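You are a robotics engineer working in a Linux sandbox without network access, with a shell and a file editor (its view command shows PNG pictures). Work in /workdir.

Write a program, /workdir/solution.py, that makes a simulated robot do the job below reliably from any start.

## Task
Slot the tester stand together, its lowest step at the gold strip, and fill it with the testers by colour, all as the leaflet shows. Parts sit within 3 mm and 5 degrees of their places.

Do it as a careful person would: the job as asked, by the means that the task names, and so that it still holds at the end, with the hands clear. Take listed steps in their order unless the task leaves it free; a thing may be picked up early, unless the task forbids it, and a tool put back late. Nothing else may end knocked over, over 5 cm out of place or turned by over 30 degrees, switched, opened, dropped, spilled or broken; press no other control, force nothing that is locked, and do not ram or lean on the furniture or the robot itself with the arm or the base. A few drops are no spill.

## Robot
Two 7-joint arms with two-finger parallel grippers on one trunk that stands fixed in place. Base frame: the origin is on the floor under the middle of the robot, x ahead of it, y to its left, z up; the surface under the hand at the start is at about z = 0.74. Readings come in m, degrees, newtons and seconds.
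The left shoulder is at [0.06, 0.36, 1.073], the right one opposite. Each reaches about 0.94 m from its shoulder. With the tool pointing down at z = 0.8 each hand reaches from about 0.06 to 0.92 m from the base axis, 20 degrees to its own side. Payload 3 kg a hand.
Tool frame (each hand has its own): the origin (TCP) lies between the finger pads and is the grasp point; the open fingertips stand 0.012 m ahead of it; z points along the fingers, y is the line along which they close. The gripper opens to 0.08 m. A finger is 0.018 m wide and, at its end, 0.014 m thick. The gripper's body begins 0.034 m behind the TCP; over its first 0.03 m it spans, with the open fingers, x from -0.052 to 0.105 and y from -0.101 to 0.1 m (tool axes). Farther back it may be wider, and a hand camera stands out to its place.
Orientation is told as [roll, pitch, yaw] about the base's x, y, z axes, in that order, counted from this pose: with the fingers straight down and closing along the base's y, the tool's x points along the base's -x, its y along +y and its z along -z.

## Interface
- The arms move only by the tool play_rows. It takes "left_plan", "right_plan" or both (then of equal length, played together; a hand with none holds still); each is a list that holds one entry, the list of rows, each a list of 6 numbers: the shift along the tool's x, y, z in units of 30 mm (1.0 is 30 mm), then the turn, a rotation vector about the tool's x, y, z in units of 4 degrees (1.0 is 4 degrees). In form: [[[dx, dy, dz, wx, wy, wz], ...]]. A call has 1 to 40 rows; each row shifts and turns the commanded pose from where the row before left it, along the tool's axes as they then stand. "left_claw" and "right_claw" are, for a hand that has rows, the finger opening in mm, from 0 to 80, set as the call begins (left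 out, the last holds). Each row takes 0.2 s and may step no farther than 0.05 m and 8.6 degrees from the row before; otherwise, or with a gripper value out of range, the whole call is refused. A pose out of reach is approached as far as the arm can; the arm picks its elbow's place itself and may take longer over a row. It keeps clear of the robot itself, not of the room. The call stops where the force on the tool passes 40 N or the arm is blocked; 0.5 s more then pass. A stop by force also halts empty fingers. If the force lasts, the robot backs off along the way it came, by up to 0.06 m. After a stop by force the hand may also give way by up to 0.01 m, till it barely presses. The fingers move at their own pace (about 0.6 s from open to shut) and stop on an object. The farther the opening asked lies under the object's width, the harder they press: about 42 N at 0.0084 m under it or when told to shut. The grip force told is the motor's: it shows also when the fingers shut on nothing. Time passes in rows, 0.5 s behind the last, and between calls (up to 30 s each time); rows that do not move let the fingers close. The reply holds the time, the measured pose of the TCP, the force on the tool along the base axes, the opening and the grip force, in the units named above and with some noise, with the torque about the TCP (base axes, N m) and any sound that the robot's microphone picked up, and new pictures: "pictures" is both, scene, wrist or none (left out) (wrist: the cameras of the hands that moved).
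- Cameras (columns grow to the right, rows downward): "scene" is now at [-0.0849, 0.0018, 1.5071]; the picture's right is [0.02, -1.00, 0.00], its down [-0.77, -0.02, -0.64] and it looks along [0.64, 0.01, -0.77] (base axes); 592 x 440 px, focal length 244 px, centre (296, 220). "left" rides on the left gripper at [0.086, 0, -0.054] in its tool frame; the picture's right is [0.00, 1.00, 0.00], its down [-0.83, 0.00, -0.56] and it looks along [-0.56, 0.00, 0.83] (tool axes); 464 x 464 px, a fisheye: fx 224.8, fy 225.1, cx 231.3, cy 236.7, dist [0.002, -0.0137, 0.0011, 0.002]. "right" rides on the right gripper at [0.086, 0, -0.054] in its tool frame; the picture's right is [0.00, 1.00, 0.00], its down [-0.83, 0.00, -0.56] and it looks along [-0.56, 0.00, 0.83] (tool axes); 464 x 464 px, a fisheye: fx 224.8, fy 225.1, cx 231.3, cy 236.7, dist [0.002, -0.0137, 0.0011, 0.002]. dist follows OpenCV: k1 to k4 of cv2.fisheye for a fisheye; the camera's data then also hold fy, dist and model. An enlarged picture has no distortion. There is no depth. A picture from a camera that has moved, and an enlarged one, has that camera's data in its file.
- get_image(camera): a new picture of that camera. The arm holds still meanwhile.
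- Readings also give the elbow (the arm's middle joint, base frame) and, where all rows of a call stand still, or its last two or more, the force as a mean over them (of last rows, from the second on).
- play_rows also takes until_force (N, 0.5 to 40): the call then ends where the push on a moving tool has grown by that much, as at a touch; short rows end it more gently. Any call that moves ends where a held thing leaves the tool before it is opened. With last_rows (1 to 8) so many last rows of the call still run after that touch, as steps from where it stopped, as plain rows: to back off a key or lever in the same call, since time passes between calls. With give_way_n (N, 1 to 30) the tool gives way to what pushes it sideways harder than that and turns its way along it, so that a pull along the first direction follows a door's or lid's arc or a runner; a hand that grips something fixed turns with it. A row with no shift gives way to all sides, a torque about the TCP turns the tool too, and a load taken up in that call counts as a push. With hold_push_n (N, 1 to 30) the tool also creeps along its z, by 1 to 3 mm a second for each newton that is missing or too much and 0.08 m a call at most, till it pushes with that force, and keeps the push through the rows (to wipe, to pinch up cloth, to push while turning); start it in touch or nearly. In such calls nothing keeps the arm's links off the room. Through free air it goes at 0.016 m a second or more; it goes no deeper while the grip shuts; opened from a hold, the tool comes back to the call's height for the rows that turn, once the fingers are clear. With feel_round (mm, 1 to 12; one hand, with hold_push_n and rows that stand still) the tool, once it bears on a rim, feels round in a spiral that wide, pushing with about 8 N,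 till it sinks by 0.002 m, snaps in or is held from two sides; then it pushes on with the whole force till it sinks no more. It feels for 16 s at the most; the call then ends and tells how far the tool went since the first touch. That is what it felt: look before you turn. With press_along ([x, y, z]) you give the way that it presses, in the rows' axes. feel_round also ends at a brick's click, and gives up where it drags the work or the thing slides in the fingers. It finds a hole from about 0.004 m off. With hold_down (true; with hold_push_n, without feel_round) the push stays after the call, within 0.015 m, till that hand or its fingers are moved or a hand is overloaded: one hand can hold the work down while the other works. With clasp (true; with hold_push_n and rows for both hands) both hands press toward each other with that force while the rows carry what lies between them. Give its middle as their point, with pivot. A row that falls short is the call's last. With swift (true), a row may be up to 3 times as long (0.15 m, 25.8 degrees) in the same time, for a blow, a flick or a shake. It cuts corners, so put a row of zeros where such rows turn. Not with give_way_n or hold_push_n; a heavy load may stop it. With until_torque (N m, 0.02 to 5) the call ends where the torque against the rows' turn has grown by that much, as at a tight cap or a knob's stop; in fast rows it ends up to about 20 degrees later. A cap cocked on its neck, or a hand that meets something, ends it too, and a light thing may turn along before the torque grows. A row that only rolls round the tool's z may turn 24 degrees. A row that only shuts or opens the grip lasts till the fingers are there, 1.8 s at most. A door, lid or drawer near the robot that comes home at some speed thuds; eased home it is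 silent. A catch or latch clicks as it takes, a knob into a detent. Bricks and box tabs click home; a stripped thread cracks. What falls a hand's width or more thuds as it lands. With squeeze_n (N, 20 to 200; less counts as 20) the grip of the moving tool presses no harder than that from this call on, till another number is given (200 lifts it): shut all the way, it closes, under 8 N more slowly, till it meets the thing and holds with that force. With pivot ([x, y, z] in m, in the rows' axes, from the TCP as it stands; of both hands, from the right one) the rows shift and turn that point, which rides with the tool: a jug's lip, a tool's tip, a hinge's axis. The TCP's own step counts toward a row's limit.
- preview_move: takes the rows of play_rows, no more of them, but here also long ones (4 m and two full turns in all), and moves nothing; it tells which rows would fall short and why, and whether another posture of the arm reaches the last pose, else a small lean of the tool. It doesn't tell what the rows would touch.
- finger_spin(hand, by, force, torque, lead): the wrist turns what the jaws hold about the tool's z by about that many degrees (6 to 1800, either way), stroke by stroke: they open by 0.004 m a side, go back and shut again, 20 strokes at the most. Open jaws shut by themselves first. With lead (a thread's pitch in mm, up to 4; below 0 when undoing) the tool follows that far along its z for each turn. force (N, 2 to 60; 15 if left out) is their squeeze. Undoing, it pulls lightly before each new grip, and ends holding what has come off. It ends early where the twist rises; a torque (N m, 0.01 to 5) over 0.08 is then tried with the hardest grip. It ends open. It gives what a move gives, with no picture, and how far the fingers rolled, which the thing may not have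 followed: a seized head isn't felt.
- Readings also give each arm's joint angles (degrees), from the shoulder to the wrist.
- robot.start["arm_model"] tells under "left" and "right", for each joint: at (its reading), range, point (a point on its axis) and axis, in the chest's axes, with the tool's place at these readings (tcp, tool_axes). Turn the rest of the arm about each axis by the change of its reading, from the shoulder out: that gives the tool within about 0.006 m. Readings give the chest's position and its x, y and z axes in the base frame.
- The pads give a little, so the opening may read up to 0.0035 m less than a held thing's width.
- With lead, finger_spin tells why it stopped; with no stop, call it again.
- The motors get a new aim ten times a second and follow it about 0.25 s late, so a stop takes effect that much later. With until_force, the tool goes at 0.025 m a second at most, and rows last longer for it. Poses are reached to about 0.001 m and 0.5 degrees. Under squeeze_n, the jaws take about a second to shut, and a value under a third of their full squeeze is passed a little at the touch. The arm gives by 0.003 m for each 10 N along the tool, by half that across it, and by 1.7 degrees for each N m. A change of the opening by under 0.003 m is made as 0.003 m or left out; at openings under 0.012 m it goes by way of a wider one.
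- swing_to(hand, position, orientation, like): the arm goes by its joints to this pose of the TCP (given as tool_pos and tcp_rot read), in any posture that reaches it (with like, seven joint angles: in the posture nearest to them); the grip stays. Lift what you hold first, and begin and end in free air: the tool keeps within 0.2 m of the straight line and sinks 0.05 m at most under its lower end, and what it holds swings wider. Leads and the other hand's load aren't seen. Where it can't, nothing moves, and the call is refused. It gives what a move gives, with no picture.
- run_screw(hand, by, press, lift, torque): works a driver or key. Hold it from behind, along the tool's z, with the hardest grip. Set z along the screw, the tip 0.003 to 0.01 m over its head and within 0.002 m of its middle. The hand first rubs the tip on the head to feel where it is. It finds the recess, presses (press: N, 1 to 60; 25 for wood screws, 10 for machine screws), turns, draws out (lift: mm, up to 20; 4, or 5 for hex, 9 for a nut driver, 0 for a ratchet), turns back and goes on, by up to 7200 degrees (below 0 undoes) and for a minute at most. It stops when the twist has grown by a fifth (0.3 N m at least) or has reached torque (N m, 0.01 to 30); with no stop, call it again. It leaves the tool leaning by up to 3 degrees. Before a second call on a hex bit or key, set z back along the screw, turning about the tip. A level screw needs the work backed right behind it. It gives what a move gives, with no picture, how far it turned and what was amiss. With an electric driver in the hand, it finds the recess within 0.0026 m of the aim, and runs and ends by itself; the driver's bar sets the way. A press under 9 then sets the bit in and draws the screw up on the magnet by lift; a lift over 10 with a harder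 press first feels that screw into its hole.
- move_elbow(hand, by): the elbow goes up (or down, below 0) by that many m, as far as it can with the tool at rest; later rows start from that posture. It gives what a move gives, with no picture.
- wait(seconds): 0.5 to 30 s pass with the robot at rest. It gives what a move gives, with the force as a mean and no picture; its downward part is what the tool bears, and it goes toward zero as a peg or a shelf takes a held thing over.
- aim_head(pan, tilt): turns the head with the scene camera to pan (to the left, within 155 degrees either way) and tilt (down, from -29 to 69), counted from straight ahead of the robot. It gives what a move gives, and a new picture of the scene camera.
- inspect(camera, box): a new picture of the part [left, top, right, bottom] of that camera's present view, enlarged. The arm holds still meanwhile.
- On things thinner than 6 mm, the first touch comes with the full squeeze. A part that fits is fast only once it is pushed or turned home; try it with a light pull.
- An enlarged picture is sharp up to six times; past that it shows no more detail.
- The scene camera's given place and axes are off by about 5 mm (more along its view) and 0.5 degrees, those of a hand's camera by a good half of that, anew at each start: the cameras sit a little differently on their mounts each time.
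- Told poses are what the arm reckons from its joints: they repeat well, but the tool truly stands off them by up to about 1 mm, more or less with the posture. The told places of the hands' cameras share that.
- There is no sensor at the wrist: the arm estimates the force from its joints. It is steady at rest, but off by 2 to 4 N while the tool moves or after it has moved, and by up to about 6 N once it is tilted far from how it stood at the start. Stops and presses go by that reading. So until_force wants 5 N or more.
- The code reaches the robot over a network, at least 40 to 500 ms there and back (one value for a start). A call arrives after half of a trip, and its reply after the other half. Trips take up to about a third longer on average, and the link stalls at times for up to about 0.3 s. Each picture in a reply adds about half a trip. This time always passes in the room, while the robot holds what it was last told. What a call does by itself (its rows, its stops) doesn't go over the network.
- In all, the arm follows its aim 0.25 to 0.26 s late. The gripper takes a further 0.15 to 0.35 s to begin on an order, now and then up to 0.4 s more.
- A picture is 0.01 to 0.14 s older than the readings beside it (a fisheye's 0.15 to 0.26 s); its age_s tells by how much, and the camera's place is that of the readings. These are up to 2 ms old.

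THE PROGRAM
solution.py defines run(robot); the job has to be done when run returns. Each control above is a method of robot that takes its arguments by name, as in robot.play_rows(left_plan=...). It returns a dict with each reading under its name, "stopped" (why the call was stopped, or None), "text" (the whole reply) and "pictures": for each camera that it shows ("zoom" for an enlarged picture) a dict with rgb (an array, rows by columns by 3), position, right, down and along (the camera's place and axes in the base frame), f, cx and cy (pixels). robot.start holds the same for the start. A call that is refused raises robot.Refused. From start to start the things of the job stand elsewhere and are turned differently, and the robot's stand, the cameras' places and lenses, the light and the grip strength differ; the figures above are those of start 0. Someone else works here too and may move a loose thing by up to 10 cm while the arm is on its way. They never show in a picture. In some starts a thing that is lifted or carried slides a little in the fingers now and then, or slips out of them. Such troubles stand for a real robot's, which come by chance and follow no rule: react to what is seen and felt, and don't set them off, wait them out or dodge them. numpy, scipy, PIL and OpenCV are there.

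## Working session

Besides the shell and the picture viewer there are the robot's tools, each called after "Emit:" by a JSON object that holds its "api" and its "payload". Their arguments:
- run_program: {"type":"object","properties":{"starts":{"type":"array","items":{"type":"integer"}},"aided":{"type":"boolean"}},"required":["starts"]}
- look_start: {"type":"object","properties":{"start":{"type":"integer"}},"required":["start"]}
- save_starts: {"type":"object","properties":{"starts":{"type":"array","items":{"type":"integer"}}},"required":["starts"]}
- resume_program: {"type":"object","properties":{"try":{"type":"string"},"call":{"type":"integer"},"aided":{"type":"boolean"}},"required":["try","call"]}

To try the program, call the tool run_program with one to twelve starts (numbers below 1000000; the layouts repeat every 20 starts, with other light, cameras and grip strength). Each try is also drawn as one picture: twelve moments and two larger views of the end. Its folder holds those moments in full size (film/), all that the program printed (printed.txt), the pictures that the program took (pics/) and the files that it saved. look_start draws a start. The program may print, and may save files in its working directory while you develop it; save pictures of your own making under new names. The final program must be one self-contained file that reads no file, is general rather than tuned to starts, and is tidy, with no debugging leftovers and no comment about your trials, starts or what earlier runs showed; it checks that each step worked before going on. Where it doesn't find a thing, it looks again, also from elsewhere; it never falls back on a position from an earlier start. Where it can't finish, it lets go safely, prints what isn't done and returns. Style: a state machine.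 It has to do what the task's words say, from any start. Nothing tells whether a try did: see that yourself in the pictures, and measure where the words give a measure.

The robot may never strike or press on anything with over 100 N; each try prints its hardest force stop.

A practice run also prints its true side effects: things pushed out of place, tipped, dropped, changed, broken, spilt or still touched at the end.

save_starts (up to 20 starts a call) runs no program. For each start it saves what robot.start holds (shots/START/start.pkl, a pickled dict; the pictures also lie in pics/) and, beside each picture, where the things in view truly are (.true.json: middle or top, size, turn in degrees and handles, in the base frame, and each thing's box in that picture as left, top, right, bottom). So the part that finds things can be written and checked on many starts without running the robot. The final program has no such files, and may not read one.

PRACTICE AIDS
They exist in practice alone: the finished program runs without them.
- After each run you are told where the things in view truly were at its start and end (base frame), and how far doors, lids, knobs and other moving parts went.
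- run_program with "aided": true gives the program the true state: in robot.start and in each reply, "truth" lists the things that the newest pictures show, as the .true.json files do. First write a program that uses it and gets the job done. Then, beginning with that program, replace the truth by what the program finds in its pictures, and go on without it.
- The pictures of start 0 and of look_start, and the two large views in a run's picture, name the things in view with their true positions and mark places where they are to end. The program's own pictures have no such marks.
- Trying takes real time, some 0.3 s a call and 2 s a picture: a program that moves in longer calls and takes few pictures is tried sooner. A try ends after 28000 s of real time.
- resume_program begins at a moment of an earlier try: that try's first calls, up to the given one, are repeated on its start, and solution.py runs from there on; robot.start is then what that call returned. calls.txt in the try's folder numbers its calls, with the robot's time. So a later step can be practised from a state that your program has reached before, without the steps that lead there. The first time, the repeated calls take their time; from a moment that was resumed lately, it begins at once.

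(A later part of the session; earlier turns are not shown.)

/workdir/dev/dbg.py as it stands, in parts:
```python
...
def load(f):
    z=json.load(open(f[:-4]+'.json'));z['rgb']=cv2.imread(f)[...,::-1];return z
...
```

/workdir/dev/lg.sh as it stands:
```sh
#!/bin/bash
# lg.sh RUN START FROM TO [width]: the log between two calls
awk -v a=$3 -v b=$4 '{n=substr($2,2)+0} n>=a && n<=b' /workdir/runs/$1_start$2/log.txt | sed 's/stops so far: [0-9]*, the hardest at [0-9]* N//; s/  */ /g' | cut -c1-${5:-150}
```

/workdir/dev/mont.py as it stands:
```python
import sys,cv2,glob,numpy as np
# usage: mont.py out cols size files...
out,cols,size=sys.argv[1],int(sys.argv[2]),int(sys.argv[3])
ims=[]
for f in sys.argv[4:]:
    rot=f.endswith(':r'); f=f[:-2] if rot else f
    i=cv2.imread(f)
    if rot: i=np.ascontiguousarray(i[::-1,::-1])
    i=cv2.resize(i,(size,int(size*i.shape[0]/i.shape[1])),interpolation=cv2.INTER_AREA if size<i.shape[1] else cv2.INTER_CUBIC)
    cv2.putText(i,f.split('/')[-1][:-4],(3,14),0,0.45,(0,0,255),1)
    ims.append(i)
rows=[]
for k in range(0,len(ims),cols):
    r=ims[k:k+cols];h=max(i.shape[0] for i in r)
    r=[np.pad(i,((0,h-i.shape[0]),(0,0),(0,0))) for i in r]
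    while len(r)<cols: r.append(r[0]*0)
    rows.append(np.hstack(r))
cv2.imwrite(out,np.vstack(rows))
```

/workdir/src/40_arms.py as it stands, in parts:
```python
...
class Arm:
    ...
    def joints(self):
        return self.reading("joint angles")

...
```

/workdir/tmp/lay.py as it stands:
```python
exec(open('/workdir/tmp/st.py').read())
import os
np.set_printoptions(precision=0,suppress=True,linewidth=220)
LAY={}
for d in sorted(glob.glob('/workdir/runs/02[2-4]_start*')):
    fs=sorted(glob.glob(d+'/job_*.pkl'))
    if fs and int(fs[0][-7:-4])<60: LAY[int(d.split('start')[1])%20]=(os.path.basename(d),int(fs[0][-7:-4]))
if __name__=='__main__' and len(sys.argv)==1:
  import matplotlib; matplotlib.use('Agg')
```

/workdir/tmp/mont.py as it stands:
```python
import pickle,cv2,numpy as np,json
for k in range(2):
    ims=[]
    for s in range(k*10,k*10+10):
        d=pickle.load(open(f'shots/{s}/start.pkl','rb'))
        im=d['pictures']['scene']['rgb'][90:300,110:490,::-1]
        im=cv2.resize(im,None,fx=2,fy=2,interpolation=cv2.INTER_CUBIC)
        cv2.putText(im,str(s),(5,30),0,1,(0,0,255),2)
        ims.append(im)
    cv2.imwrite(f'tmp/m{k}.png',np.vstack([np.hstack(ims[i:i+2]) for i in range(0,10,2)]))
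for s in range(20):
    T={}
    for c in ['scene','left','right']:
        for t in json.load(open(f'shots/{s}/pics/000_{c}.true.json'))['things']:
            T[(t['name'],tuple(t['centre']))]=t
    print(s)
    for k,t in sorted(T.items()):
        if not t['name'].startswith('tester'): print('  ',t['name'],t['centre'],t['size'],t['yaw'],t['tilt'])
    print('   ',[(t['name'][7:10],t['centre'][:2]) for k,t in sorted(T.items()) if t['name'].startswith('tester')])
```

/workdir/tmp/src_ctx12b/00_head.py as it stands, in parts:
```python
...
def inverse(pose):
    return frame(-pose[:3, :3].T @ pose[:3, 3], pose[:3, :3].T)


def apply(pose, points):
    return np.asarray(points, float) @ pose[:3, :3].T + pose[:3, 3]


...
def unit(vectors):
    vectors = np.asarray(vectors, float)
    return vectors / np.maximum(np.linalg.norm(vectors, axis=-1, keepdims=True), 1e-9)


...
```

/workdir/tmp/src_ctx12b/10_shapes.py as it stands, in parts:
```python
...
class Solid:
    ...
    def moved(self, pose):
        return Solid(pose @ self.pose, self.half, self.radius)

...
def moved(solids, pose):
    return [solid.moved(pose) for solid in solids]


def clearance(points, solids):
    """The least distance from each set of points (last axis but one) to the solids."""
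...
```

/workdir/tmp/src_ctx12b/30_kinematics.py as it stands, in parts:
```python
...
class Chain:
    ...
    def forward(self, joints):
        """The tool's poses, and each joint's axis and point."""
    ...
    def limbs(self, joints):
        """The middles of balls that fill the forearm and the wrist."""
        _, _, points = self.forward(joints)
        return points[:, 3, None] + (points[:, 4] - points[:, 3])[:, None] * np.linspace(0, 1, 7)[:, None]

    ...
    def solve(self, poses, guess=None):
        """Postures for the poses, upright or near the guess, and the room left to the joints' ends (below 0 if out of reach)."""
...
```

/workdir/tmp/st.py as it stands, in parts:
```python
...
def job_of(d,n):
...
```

```bash
cd /workdir; for s in 4 12 14 15 17 18 19; do echo == $s; awk '/ DROP /{n++} n' runs/044_start$s/log.txt | grep -E 'DROP|STATE (take|lay_down|failed|put|finish|recover|relocate)|SLIDE|HOLD|STOP the force on the tool passed|left the|REFUSED|SLID' | sed 's/  */ /g' | cut -c1-120 | awk '{k=$3 $4 $5; if(k!=p) print; p=k}' | head -24; done
```

```text
== 4
 64.2 #27 DROP left cheek 120.0 [-3.5 1.4]
 67.8 #30 STATE recover
 69.3 #31 STATE failed left cheek
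 81.7 #40 DROPPED left cheek True [ 633.3 -264.1 774.7 -0.1 -0.1 1.6]
 81.7 #40 STATE take left cheek right turn 0 grip [1] seating True
102.6 #46 STATE put left cheek right turn 0 grip [1] seating True
121.0 #61 SLIDE left cheek r True end-home [-0. 0.4 0.3] miss 0.7 fails 1
126.0 #65 STATE take right cheek right turn 0 grip [1] seating True
136.6 #72 DROP right cheek 15.0 [ 1.3 -3.4]
139.6 #75 STATE recover
141.2 #76 STATE failed right cheek
153.9 #85 DROPPED right cheek True [ 631.8 -332.6 772.6 47.5 2.1 5.4]
153.9 #85 STATE finish
== 12
 67.6 #28 DROP left cheek 40.0 [-4.6 -8.6]
 71.0 #31 STATE recover
 72.6 #32 STATE failed left cheek
 85.7 #41 DROPPED left cheek True [ 727.5 -252. 774.2 -0. -0. -3.4]
 85.7 #41 STATE take left cheek right turn 0 grip [1] seating True
107.8 #47 STATE put left cheek right turn 0 grip [1] seating True
125.5 #62 SLIDE left cheek r True end-home [-0. 0.2 0.4] miss 1.3 fails 1
131.4 #66 STATE take right cheek right turn 0 grip [1] seating True
142.3 #73 DROP right cheek 40.0 [-6.4 3.2]
145.9 #76 STATE recover
147.6 #77 STATE failed right cheek
160.7 #86 DROPPED right cheek True [ 722.3 -299.8 770.1 46.4 0.1 -3. ]
160.7 #86 STATE take right cheek right turn 0 grip [6] seating False
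191.0 #88 STATE relocate
201.9 #93 STATE failed right cheek
201.9 #93 STATE take right cheek right turn 0 grip [6] seating False
221.1 #95 STATE relocate
232.7 #100 STATE failed right cheek
232.7 #100 STATE take right cheek right turn 0 grip [6] seating False
251.5 #102 STATE relocate
262.3 #107 STATE failed right cheek
262.3 #107 STATE take right cheek right turn 0 grip [6] seating False
280.6 #109 STATE relocate
292.2 #114 STATE failed right cheek
== 14
 65.5 #27 DROP left cheek 40.0 [-14. 11.3]
 69.0 #30 STATE recover
 70.7 #31 STATE failed left cheek
 83.7 #40 DROPPED left cheek True [ 639.9 -236.7 774.4 30.1 3.6 14.2]
 83.7 #40 STATE take left cheek right turn 0 grip [5] seating False
106.8 #46 STATE lay_down
114.8 #50 STATE recover
116.4 #51 STATE failed left cheek
116.4 #51 STATE lay_down
122.9 #55 STATE recover
124.6 #56 STATE failed left cheek
124.6 #56 STATE lay_down
131.0 #60 STATE recover
132.7 #61 STATE failed left cheek
132.7 #61 STATE lay_down
139.2 #65 STATE recover
140.8 #66 STATE failed left cheek
140.8 #66 STATE lay_down
147.4 #70 STATE recover
149.1 #71 STATE failed left cheek
149.1 #71 STATE lay_down
156.1 #75 STATE recover
157.7 #76 STATE failed left cheek
157.7 #76 STATE finish
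== 15
 81.1 #28 DROP left cheek 40.0 [1.9 4.4]
 85.6 #31 STATE recover
 87.6 #32 STATE failed left cheek
103.8 #41 DROPPED left cheek True [ 504.2 -285.4 769.4 20.8 -2.9 -16.9]
103.8 #41 STATE take left cheek right turn 0 grip [5] seating False
127.4 #47 STATE lay_down
137.3 #51 STATE recover
139.3 #52 STATE failed left cheek
139.3 #52 STATE lay_down
143.9 #54 STATE recover
145.9 #55 STATE failed left cheek
145.9 #55 STATE lay_down
151.9 #58 STATE recover
154.0 #59 STATE failed left cheek
154.0 #59 STATE lay_down
160.1 #62 STATE recover
162.1 #63 STATE failed left cheek
162.1 #63 STATE lay_down
168.2 #66 STATE recover
170.3 #67 STATE failed left cheek
170.3 #67 STATE lay_down
176.3 #70 STATE recover
178.4 #71 STATE failed left cheek
178.4 #71 STATE finish
== 17
 62.1 #26 DROP left cheek 80.0 [ 7.2 -4.7]
 65.4 #29 STATE recover
 66.9 #30 STATE failed left cheek
 80.3 #39 DROPPED left cheek True [ 610.1 -228. 774.5 -0.1 0.2 -4.6]
 80.3 #39 STATE take left cheek right turn 0 grip [0] seating True
101.7 #45 STATE put left cheek right turn 0 grip [0] seating True
117.2 #60 SLIDE left cheek r True end-home [-0.3 0.8 0.2] miss 0.8 fails 1
122.8 #64 STATE take right cheek right turn 0 grip [1] seating True
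133.2 #71 DROP right cheek 40.0 [ 3.3 -6.6]
136.0 #74 STATE recover
137.6 #75 STATE failed right cheek
149.8 #84 DROPPED right cheek True [ 607.9 -295.8 772.3 45.7 1.2 3. ]
149.8 #84 STATE finish
== 18
 61.4 #26 DROP left cheek 80.0 [-7.5 2.2]
 64.7 #29 STATE recover
 66.2 #30 STATE failed left cheek
 78.5 #39 DROPPED left cheek True [ 595.9 -167.4 774. 26.2 2.9 13.5]
 78.5 #39 STATE take left cheek right turn 0 grip [5] seating False
 99.0 #45 STATE lay_down
102.8 #48 SLID left cheek [-2. 0. -0.1 -0. -1.1 0. ]
104.7 #49 STATE recover
106.2 #50 STATE failed left cheek
106.2 #50 STATE lay_down
110.5 #53 SLID left cheek [-0.4 0. 0.4 -0. -0.7 0. ]
112.1 #54 STATE recover
113.7 #55 STATE failed left cheek
113.7 #55 STATE lay_down
116.7 #57 SLID left cheek [ 0. -0. 0.3 -0. -0.5 -0. ]
118.2 #58 STATE recover
119.7 #59 STATE failed left cheek
119.7 #59 STATE lay_down
122.8 #61 SLID left cheek [ 0.1 0. -0.3 0. -0.3 -0. ]
124.3 #62 STATE recover
125.9 #63 STATE failed left cheek
125.9 #63 STATE lay_down
130.5 #66 STATE recover
132.1 #67 STATE failed left cheek
== 19
 71.0 #26 DROP left cheek 15.0 [-4.6 -2.7]
 75.0 #29 STATE recover
 76.8 #30 STATE failed left cheek
 92.5 #39 DROPPED left cheek True [ 668.4 -214.6 766.3 -98. 11.1 -8.8]
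 92.5 #39 STATE finish
```

```bash
cd /workdir; dev/lg.sh 044 14 46 56 260;  dev/lg.sh 044 15 47 54 260; dev/lg.sh 044 18 45 50 260; dev/lg.sh 044 12 87 88 200; python3 dev/mont.py tmp/m.png 3 560 runs/044_start12/ov_088.jpg runs/044_start4/ov_085.jpg runs/044_start17/ov_084.jpg runs/044_start19/ov_039.jpg runs/044_start14/ov_040.jpg runs/044_start18/ov_048.jpg
```

```text
106.8 #46 play_ r 3 [ 735.5 -262. 903.4] [ -0.5 59.6 103.9] F [-0.1 0. -1.8] gap 29.8 
106.8 #46 STATE lay_down
108.4 #47 play_ r 4 [ 735.5 -263.3 1074.5] [ -0.4 59.6 104. ] F [-1. -0.2 -1.7] gap 29.8 
110.8 #48 swing r 0 [ 708.1 -565.6 1000.1] [ 35.9 89.9 125.9] F [-0.1 0.3 -2.2] gap 29.8 
112.6 #49 play_ r 2 [ 706.9 -566.5 1000.5] [ 33.4 89.9 123.4] F [ 0.9 0.6 -1.7] gap 29.8 
112.6 #49 LOOK right 49
112.6 #49 fit CHEEK pr 1.2 d [-0.5 -0.7 1.1 -0.1 0.1 -0.5] q 0.68 208 0.7
112.6 #49 fit CHEEK pr 5 d [ 5.2 -0.8 1.4 -0.1 -0.2 -0.5] q 0.69 210 0.7
112.6 #49 fit CHEEK pr 5 d [ 0.6 -0.8 3. -0. 1.1 0.2] q 0.42 170 0.6
112.6 #49 fit CHEEK pr 10 d [ 5.3 -0.8 1.3 -0.1 -0.2 -0.5] q 0.69 210 0.7
114.8 #50 play_ r 5 [ 706.8 -565.3 899.5] [-66.3 89.5 23.7] F [-0.2 -0.3 -1.5] gap 29.8 STOP the arm was blocked (hand on something outside) the right wrist leant on something, up to 13 N | stops so far: 1
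114.8 #50 STATE recover
116.4 #51 STATE failed left cheek
116.4 #51 STATE choose
116.4 #51 STATE lay_down
118.6 #52 play_ r 2 [ 707.3 -565.7 973.7] [-46.8 89.5 43.2] F [-0.4 0.3 -2.4] gap 29.8 stops so far: 1
119.9 #53 swing r 0 [ 655.9 -565.1 974.5] [-52.2 89.5 37.7] F [-0.1 0.5 -1.5] gap 29.8 stops so far: 1
121.0 #54 play_ r 2 [ 656.2 -565.2 974.7] [-55.7 89.5 34.2] F [-0.4 1.1 -1.3] gap 29.8 stops so far: 1
121.0 #54 LOOK right 54
121.0 #54 fit CHEEK pr 1.2 d [-0.6 -0.2 0.8 -0.1 -0. -0.4] q 0.69 214 0.7
121.0 #54 fit CHEEK pr 5 d [ 5.1 -0.3 1. -0. -0.3 -0.4] q 0.69 213 0.7
121.0 #54 fit CHEEK pr 5 d [-0.7 -0.5 2.5 0.2 1.1 0.2] q 0.37 167 0.5
121.0 #54 fit CHEEK pr 10 d [ 5.1 -0.3 1. -0. -0.3 -0.4] q 0.68 213 0.7
122.9 #55 play_ r 4 [ 656.8 -566.4 899.9] [-61.9 89.5 28. ] F [-0.8 -1.1 -1.8] gap 29.8 STOP the arm was blocked (hand on something outside) the right wrist leant on something, up to 19 N | stops so far: 2
122.9 #55 STATE recover
124.6 #56 STATE failed left cheek
124.6 #56 STATE choose
124.6 #56 STATE lay_down
127.4 #47 play_ r 3 [ 577.7 -340.8 904.8] [ 0.6 69.2 73.6] F [-0.4 -4. -1.7] gap 29.6 
127.4 #47 STATE lay_down
129.5 #48 play_ r 4 [ 577.2 -340.7 1075.5] [ 0.6 69.3 73.5] F [ 1.2 -4.7 -1.6] gap 29.6 
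132.4 #49 swing r 0 [ 707.1 -590.1 1025.5] [-95.6 89.9 -5.5] F [ 0.2 -3.8 -2.9] gap 29.6 
134.7 #50 play_ r 2 [ 707.2 -591.3 1024.9] [-100.1 89.9 -10. ] F [ 0.3 -3.6 -3. ] gap 29.6 
134.7 #50 LOOK right 50
134.7 #50 fit CHEEK pr 1.2 d [-0.6 0.6 0.5 -0.2 -0.2 0. ] q 0.65 168 0.6
134.7 #50 fit CHEEK pr 5 d [ 5.3 0.6 0.6 -0. -0.6 -0. ] q 0.67 168 0.6
134.7 #50 fit CHEEK pr 5 d [ 0.7 1.4 -3.6 -0.2 -1.3 0.1] q 0.42 81 0.3
134.7 #50 fit CHEEK pr 10 d [ 5.3 0.6 0.6 0. -0.7 -0. ] q 0.66 168 0.6
137.3 #51 play_ r 6 [ 707.7 -590.6 924.9] [-120.6 89.8 -30.6] F [-0.4 -3.6 0.9] gap 29.6 STOP the arm was blocked (forearm on something outside) the right forearm leant on something, up to 24 N | stops so far: 1
137.3 #51 STATE recover
139.3 #52 STATE failed left cheek
139.3 #52 STATE choose
139.3 #52 STATE lay_down
141.8 #53 play_ r 2 [ 707.7 -590.5 925. ] [-128.2 89.8 -38.2] F [-0.2 -3.8 0.7] gap 29.6 stops so far: 1
141.8 #53 LOOK right 53
141.8 #53 fit CHEEK pr 1.2 d [-0.2 1. 0.5 -0.2 -0.2 0.1] q 0.65 171 0.6
141.8 #53 fit CHEEK pr 5 d [ 5.6 1. 0.7 -0.1 -0.4 0.1] q 0.65 171 0.6
141.8 #53 fit CHEEK pr 5 d [16.8 0.8 1.5 -0.1 -0.9 -0.1] q 0.57 167 0.6
141.8 #53 fit CHEEK pr 10 d [ 5.6 1. 0.7 -0.1 -0.5 0.1] q 0.65 171 0.6
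143.9 #54 play_ r 3 [ 711.2 -590.5 925.7] [-94.9 88.5 -5. ] F [ 0.6 -4.3 0.4] gap 29.6 STOP the arm was blocked (forearm on something outside) the right forearm leant on something, up to 42 N | hardest press of base, trunk or arm so far: 40 N | stops so far: 2
143.9 #54 STATE recover
 99.0 #45 play_ r 3 [ 689.8 -189.5 906.6] [ -0.7 63.7 103. ] F [ 1.9 1.5 -1.4] gap 29.8 
 99.0 #45 STATE lay_down
100.5 #46 play_ r 4 [ 689. -189.2 1075.5] [ -0.6 63.7 103.1] F [ 0. -0.9 -2.4] gap 29.8 
101.9 #47 swing r 0 [ 681.5 -492.2 976. ] [ 33.5 90. 123.7] F [ 0.8 1.7 -1.1] gap 29.8 
102.8 #48 play_ r 2 [ 681.5 -491. 975. ] [-168.9 90. -78.8] F [-0.5 2.3 -2.9] gap 29.8 
102.8 #48 LOOK right 48
102.8 #48 fit CHEEK pr 1.2 d [-2. 0.2 -0.1 -1.8 -1.1 0.6] q 0.67 179 0.6
102.8 #48 fit CHEEK pr 5 d [ 3.1 0.2 0.4 -1.1 -2.9 0.2] q 0.68 176 0.6
102.8 #48 fit CHEEK pr 5 d [-0.9 -0. 0.8 -0.3 -3.7 0.1] q 0.40 143 0.5
102.8 #48 fit CHEEK pr 10 d [ 3.1 0.3 0.4 -0.9 -3.3 0.2] q 0.64 176 0.6
102.8 #48 SLID left cheek [-2. 0. -0.1 -0. -1.1 0. ]
104.7 #49 play_ r 4 [ 683.5 -492.2 903.6] [ 153.9 88.8 -114.6] F [-0.2 2.6 -1. ] gap 29.8 STOP the arm was blocked (hand on something outside) the right wrist leant on something, up to 14 N | stops so far: 1
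104.7 #49 STATE recover
106.2 #50 STATE failed left cheek
106.2 #50 STATE choose
106.2 #50 STATE lay_down
189.6 #87 swing r 0 [ 807.5 -379.2 899.9] [ 1.4 23.7 88. ] F [-0.5 -2. 0. ] gap 0.0 
191.0 #88 play_ r 3 {'right_claw': 44.0} [ 808.9 -377.5 863.4] [ 0.7 23.6 87.9] F [1.4 1.7 5.6] gap 44.4 
191.0 #88 LOOK right 88
191.0 #88 fit group11 pr 5.0 d [0.3 0.3 0. 0. 0. 0.3] q 0.33 682 0.8
191.0 #88 fit group11 pr 16 d [0.3 0.3 0. 0. 0. 0.3] q 0.33 682 0.8
191.0 #88 fit group19 pr 5 d [-0.9 0.6 -0. 0. 0. -2.2] q 0.27 562 0.5
191.0 #88 fit group19 pr 5 d [-4.8 -0.1 -0. 0. 0. -7.1] q 0.25 558 0.5
191.0 #88 fit group19 pr 5 d [14.6 6.2 0. 0. 0. 2.7] q 0.38 579 0.6
191.0 #88 fit group11 pr 20 d [-0.6 -1.1 -0. 0. -0. 0.3] q 0.28 669 0.8
191.0 #88 fit group11 pr 20 d [-15.4 -0.6 0. 0. 0. 3.9] q 0.27 423 0.6
191.0 #88 fit group11 pr 20 d [22. 2.1 0. -0. 0. 0.5] q 0.27 423 0.6
191.0 #88 fit group11 pr 20 d [40.3 2.2 0. 0. 0. 0.3] q 0.33 681 0.8
191.0 #88 fit group11 pr 20 d [ 0.7 -5.5 -0. 0. 0. 5.6] q 0.20 655 0.9
191.0 #88 fit group11 pr 20 d [-21.2 34.2 0. 0. 0. 0.3] q 0.33 683 0.8
191.0 #88 fit group11 pr 20 d [ 2. -3.8 0. 0. 0. -0.4] q 0.19 647 0.8
191.0 #88 fit group11 pr 20 d [-14.9 -6.8 0. 0. 0. 0.5] q 0.21 422 0.6
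191.0 #88 fit group11 pr 20 d [-36.4 -35.1 0. -0. 0. 0.5] q 0.27 422 0.6
191.0 #88 fit group11 pr 20 d [ 4.6 -42.8 0. -0. 0. 1.3] q 0.26 415 0.6
191.0 #88 fit group11 pr 20 d [ 46. -32.7 0. 0. -0. 3.9] q 0.27 422 0.6
191.0 #88 fit group11 pr 20 d [24.8 -1.4 -0. -0. -0. 0.4] q 0.31 477 0.7
191.0 #88 fit group11 pr 20 d [-29.2 3.8 0. 0. 0. -0. ] q 0.20 703 0.8
191.0 #88 fit group11 pr 20 d [10.4 -3.7 -0. -0. -0. 1.4] q 0.15 611 0.9
191.0 #88 fit group11 pr 20 d [41.5 26.1 0. -0. 0. 3.9] q 0.18 667 0.9
191.0 #88 fit group11 pr 20 d [ 0.9 34.1 0. 0. 0. 2.8] q 0.17 664 0.9
191.0 #88 fit group11 pr 20 d [-37.7 15.6 0. -0. 0. -3. ] q 0.14 622 0.9
191.0 #88 fit group11 pr 20 d [29.9 36.5 0. 0. 0. -0.4] q 0.18 678 0.8
191.0 #88 fit group11 pr 20 d [-12. 0.1 0. 0. 0. 0. ] q 0.33 683 0.8
191.0 #88 fit group11 pr 20 d [0.1 0.2 0. 0. 0. 0.1] q 0.33 681 0.8
191.0 #88 fit group11 pr 20 d [-0.8 -0.2 -0. 0. -0. -0.2] q 0.28 671 0.8
191.0 #88 fit POT pr 5.0 d [ 1.4 1.9 -0. 0. 0. 0. ] q 0.78 114 1.0
191.0 #88 STATE relocate
```

View /workdir/tmp/m.png

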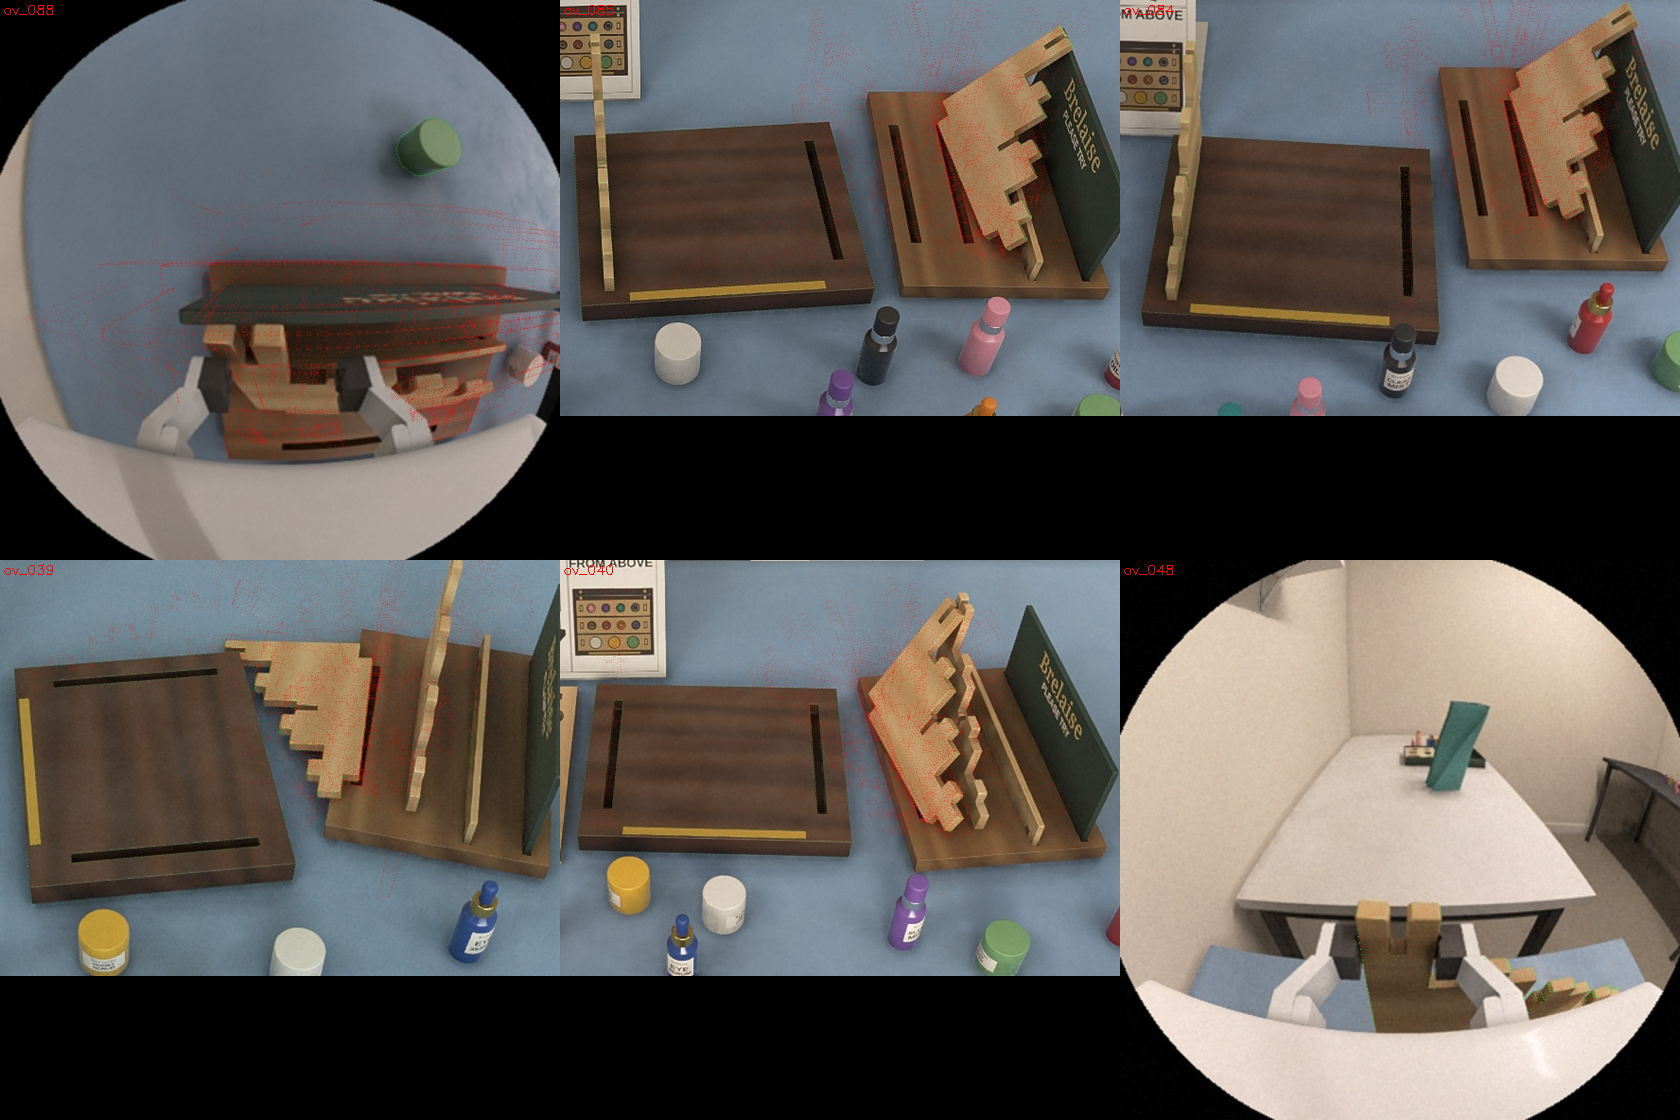

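```bash
cd /workdir; cat > tmp/t3.py <<'E'
exec(open('/workdir/tmp/st.py').read())
J,P=job_of('044_start15',41); a=J.right; W=J.world
T,ax,pts=a.chain.forward(a.joints[None]); print(apply(inverse(T[0]),pts[0]))
for n in (50,53):
    S=pickle.load(open(f'/workdir/runs/044_start15/st_{n:03d}.pkl','rb')); pose,gap,j=S['tools']['right']
    T,ax,pts=a.chain.forward(j[None]); print('actual',j,pts[0,3],pts[0,4])
    jj,room=a.chain.solve([pose]); T,ax,pts=a.chain.forward(jj); print('plan  ',jj[0],pts[0,3],pts[0,4],room)
    print([ (t.name,round(float(clearance(a.chain.limbs(j[None]),moved(t.shape.solids,t.pose))[0]))) for t in W.racked])
E
python3 tmp/t3.py
```

```text
[[ -92.9  359.6  113.9]
 [ -92.9  359.6  113.9]
 [-286.2  462.1 -114.1]
 [-264.7  397.8 -161.2]
 [ -53.6   69.8 -207. ]
 [ -53.6   69.8 -207. ]
 [  -0.    -0.  -100. ]]
actual [  6.5  34.8 -10.9  98.8 -87.3  83.9 -46.7] [ 306.9 -347.7 1286.3] [ 642.3 -384.1 1085.2]
plan   [  5.8  34.8 -10.1  98.7 -87.6  84.2 -46.8] [ 307.  -349.5 1286.2] [ 642.6 -384.4 1085. ] [64.2]
[('left cheek', 200), ('right cheek', 200), ('cross brace', 200), ('header sign', 200)]
actual [  6.2  46.1 -10.6  94.8 -86.1  83.5 -39.5] [ 343.7 -344.5 1233.7] [ 651.3 -383.2  992.5]
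plan   [  8.5  46.5 -13.5  94.8 -84.6  82.  -39.7] [ 344.  -337.3 1232.4] [ 651.3 -383.3  992.1] [52.5]
[('left cheek', 200), ('right cheek', 200), ('cross brace', 200), ('header sign', 200)]
```

```bash
cd /workdir; ls runs/044_start15/film; cat > tmp/t3.py <<'E'
exec(open('/workdir/tmp/st.py').read())
J,P=job_of('044_start15',41); a=J.right; W=J.world
print(W.leaflet.local, W.table)
E
python3 tmp/t3.py; grep -E "leaflet" runs/044_start15/log.txt | head; dev/lg.sh 044 15 55 90 220 | grep STOP
```

```text
00_0s.png
01_18s.png
02_39s.png
03_65s.png
04_84s.png
05_104s.png
06_142s.png
07_168s.png
08_201s.png
09_238s.png
10_281s.png
11_315s.png
[[  1.   -0.   -0.  660. ]
 [  0.    1.   -0.  345.4]
 [  0.    0.    1.  740. ]
 [  0.    0.    0.    1. ]] [[ 192.   467. ]
 [ 192.  -471. ]
 [ 303.  -650.7]
 [ 354.  -730. ]
 [ 424.  -730. ]
 [ 836.  -726. ]
 [ 880.  -722. ]
 [ 884.  -718. ]
 [ 884.  -102. ]
 [ 880.   138. ]
 [ 804.   662. ]
 [ 776.   666. ]
 [ 376.   666. ]]
 10.6 #5    find leaflet True [655.6 343.5 740.    1.4]  
 54.7 #20    find leaflet True [660.  345.4 740.    1.9]  
151.9 #58 play_ r 3 [ 711.6 -590.3 927.6] [-113.5 88.7 -23.2] F [-1.1 -5. -1.4] gap 29.6 STOP the arm was blocked (forearm on something outside) the right forearm leant on something, up to 43 N | hardest press of base, t
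160.1 #62 play_ r 3 [ 710.8 -590.6 925.8] [-86.9 89.1 2.8] F [ 0.7 -4. -1.6] gap 29.6 STOP the arm was blocked (forearm on something outside) the right forearm leant on something, up to 41 N | hardest press of base, trun
168.2 #66 play_ r 3 [ 711.1 -590.4 926.6] [-114.2 89.4 -24.1] F [-1.3 -3.7 -1.4] gap 29.6 STOP the arm was blocked (forearm on something outside) the right forearm leant on something, up to 43 N | hardest press of base, 
176.3 #70 play_ r 3 [ 710.7 -589.9 926.1] [-94.7 88.8 -4.7] F [ 0.8 -3.5 -2.2] gap 29.6 STOP the arm was blocked (forearm on something outside) the right forearm leant on something, up to 43 N | hardest press of base, tr
184.5 #74 play_ r 3 [ 711.7 -589.4 927.3] [-107.9 88.7 -18. ] F [ 0.1 -3.9 -1. ] gap 29.6 STOP the arm was blocked (forearm on something outside) the right forearm leant on something, up to 40 N | hardest press of base, 
192.6 #78 play_ r 3 [ 711.3 -590.2 925.9] [-97.6 88.9 -7.4] F [ 1.5 -2.7 -1.4] gap 29.6 STOP the arm was blocked (forearm on something outside) the right forearm leant on something, up to 43 N | hardest press of base, tr
200.7 #82 play_ r 3 [ 711.6 -590.7 927.5] [-109. 88.8 -19. ] F [-1.8 -3.4 -1.4] gap 29.6 STOP the arm was blocked (forearm on something outside) the right forearm leant on something, up to 43 N | hardest press of base, t
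208.9 #86 play_ r 3 [ 710.3 -590.9 925.8] [-106.3 89. -15.8] F [-0.6 -4.3 -1.7] gap 29.6 STOP the arm was blocked (forearm on something outside) the right forearm leant on something, up to 40 N | hardest press of base, t
216.0 #89 play_ r 3 [ 712. -591.4 926.3] [-96.8 88.7 -6.8] F [-1.9 -3.8 -2.5] gap 29.6 STOP the arm was blocked (forearm on something outside) the right forearm leant on something, up to 43 N | hardest press of base, tru
```

View /workdir/runs/044_start15/film.png

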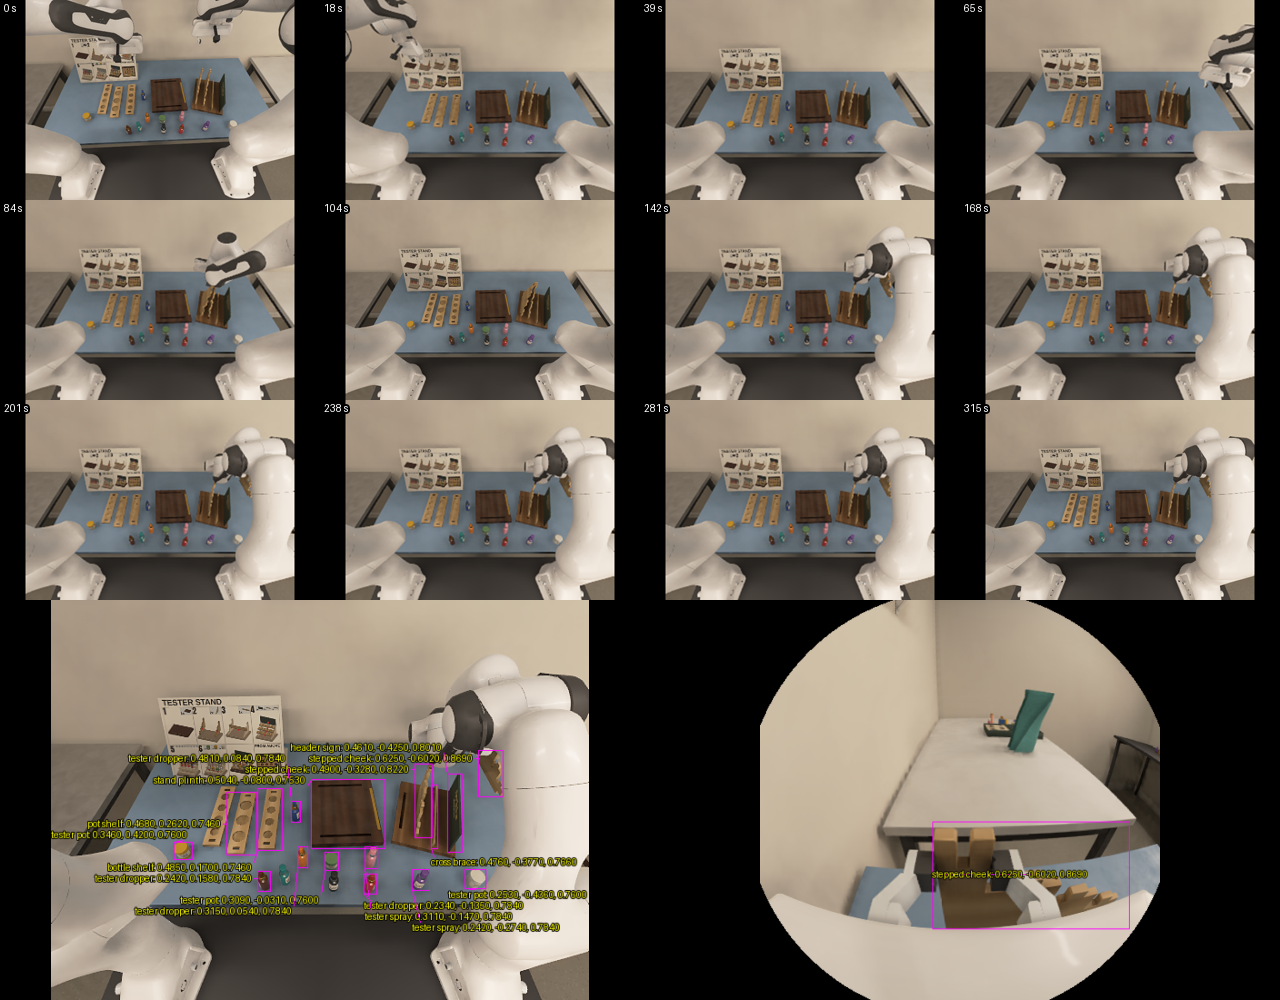

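```bash
cd /workdir; cat > tmp/t3.py <<'E'
exec(open('/workdir/tmp/st.py').read())
J,P=job_of('044_start15',41); a=J.right; W=J.world
S=pickle.load(open(f'/workdir/runs/044_start15/st_053.pkl','rb')); pose,gap,j=S['tools']['right']
T,ax,pts=a.chain.forward(j[None]); ax,pts=ax[0],pts[0]
c=W.cheeks[1]; sk=apply(c.pose,c.shape.skin); k=np.linalg.norm(sk-pts[4],axis=1).argmin(); d=sk[k]-pts[4]
print(d,'along forearm',d@ax[4],'along j6',d@ax[5],'third',d@np.cross(ax[4],ax[5]), 'forearm dir',unit(pts[4]-pts[3])@ax[4])
for arm in J.arms:
    T,ax,pts=arm.chain.forward(np.array([[0,25,0,95,0,60,0.]])); print(arm.side,ax[0].round(2).tolist())
E
python3 tmp/t3.py; cat tmp/dry.py | head -60; wc tmp/fuzz.py
```

```text
[-65.1  19.7 -97.5] along forearm 30.796345803499282 along j6 112.38807820233252 third 23.52690237612511 forearm dir 0.9777056454470239
left [[0.0, 0.0, -1.0], [0.0, 1.0, 0.0], [-0.42, 0.0, -0.91], [0.0, 1.0, -0.0], [-0.87, 0.0, 0.5], [0.0, 1.0, 0.0], [0.0, 0.0, 1.0]]
right [[0.0, 0.0, 1.0], [0.0, 1.0, 0.0], [0.42, -0.0, 0.91], [0.0, 1.0, 0.0], [0.87, -0.0, -0.5], [0.0, 1.0, 0.0], [0.0, 0.0, -1.0]]
# plan-level dry run on the 20 layouts
exec(open('/workdir/dev/dbg.py').read())
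import time
np.set_printoptions(precision=0,suppress=True,linewidth=200)
class R:
    class Refused(Exception): pass
def dry(s,verbose=False):
    r=R(); r.start=pickle.load(open(f'/workdir/shots/{s}/start.pkl','rb'))
    J=Job(r); W=J.world; T=truth(s)
    W.plinth.set(T['plinth']); W.plinth.local[2,3]=766
    rk=T['cheek1']@shift(y=-75); rk[2,3]=760; W.rack.set(rk)
    for part,(_,slot) in zip([*W.cheeks,W.brace,W.sign],RACK_SLOTS): part.parent,part.local=W.rack,slot
    sc=[View(r.start['pictures']['scene'])]
    W.table=table_outline(sc[0])
    W.shelves[0].set(T['pshelf']); W.shelves[1].set(T['bshelf'])
    for t in W.testers:
        n=t.name.split()[0]
        if n in T: t.set(shift(*T[n][:3,3]))
    W.find(W.leaflet,sc)
    for t in W.missing():
        if not W.find(t,sc):
            if t.is_round:
                for y in (-480,480,-540,540,-400,400):
                    if clearance(np.array([[450.,y,770]]),W.solids())>45: t.set(shift(450,y,740)); break
            elif t is not W.leaflet: t.set(shift(y=-82 if T['bshelf'][1,3]<T['pshelf'][1,3] else 82)@T['bshelf'])
    if verbose: print([(t.name,t.pose[:2,3],round(yaw_of(t.pose))) for t in W.shelves+[W.leaflet] if t.local is not None])
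    t0=time.time(); J.workplace=J.planner.workplace(); out=['%d plinth %s %.0f'%(s,W.plinth.pose[:2,3],yaw_of(W.plinth.pose)),'table x0 %.0f'%W.table[:,0].min(),'wp %s %.1fs'%(None if J.workplace is None else J.workplace[:2,3],time.time()-t0)]
    held={}
    for k in range(60):
        st=J.choose(); n=st.__name__; p=J.plan
        if n in('take','put','lay_down'):
            if p.goal is None: p.thing.parent=p.arm; p.thing.local=inverse(p.grip.tool); p.thing.grip=p.grip; p.arm.link.reply=dict(p.arm.link.reply,**{p.arm.side+'_tool_pos':[.36,.6*(1 if p.arm.side=='left' else -1),1.13]}); out.append('hold'+p.arm.side[0])
            elif p.seating: p.thing.parent,p.thing.local=W.plinth,p.goal; gi=[i for i,g in enumerate(p.thing.grips) if g is p.grip][0]; out.append(p.thing.name[:3]+p.arm.side[0].upper()+(str(gi) if gi else ''))
            else: p.thing.set(p.goal,W.rack if p.thing in W.racked else None); out.append('ASIDE(%s%s%s)'%(p.thing.name[:3],p.arm.side[0].upper(),p.goal[:2,3]))
        elif n=='hand_over':
            a=J.other(W.sign.parent); W.sign.parent=a; a.link.reply=dict(a.link.reply,**{a.side+'_tool_pos':[.36,.6*(1 if a.side=='left' else -1),1.13]}); out.append('HO')
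        elif n=='draw_plinth':
            d=J.planner.plan_drag(J.workplace,J.arms); out.append('DRAG(%s)'%(d and (d[0].side,d[1][:2,3]),)); W.plinth.set(J.workplace); J.workplace=None
        elif n=='choose': out.append('?')
        else: out.append(n+str([t.name for t in W.waiting()][:1])); break
    print(' '.join(out),'%.0fs'%(time.time()-t0),flush=True)
for s in map(int,sys.argv[1:]): dry(s)
  43  214 3186 tmp/fuzz.py
```

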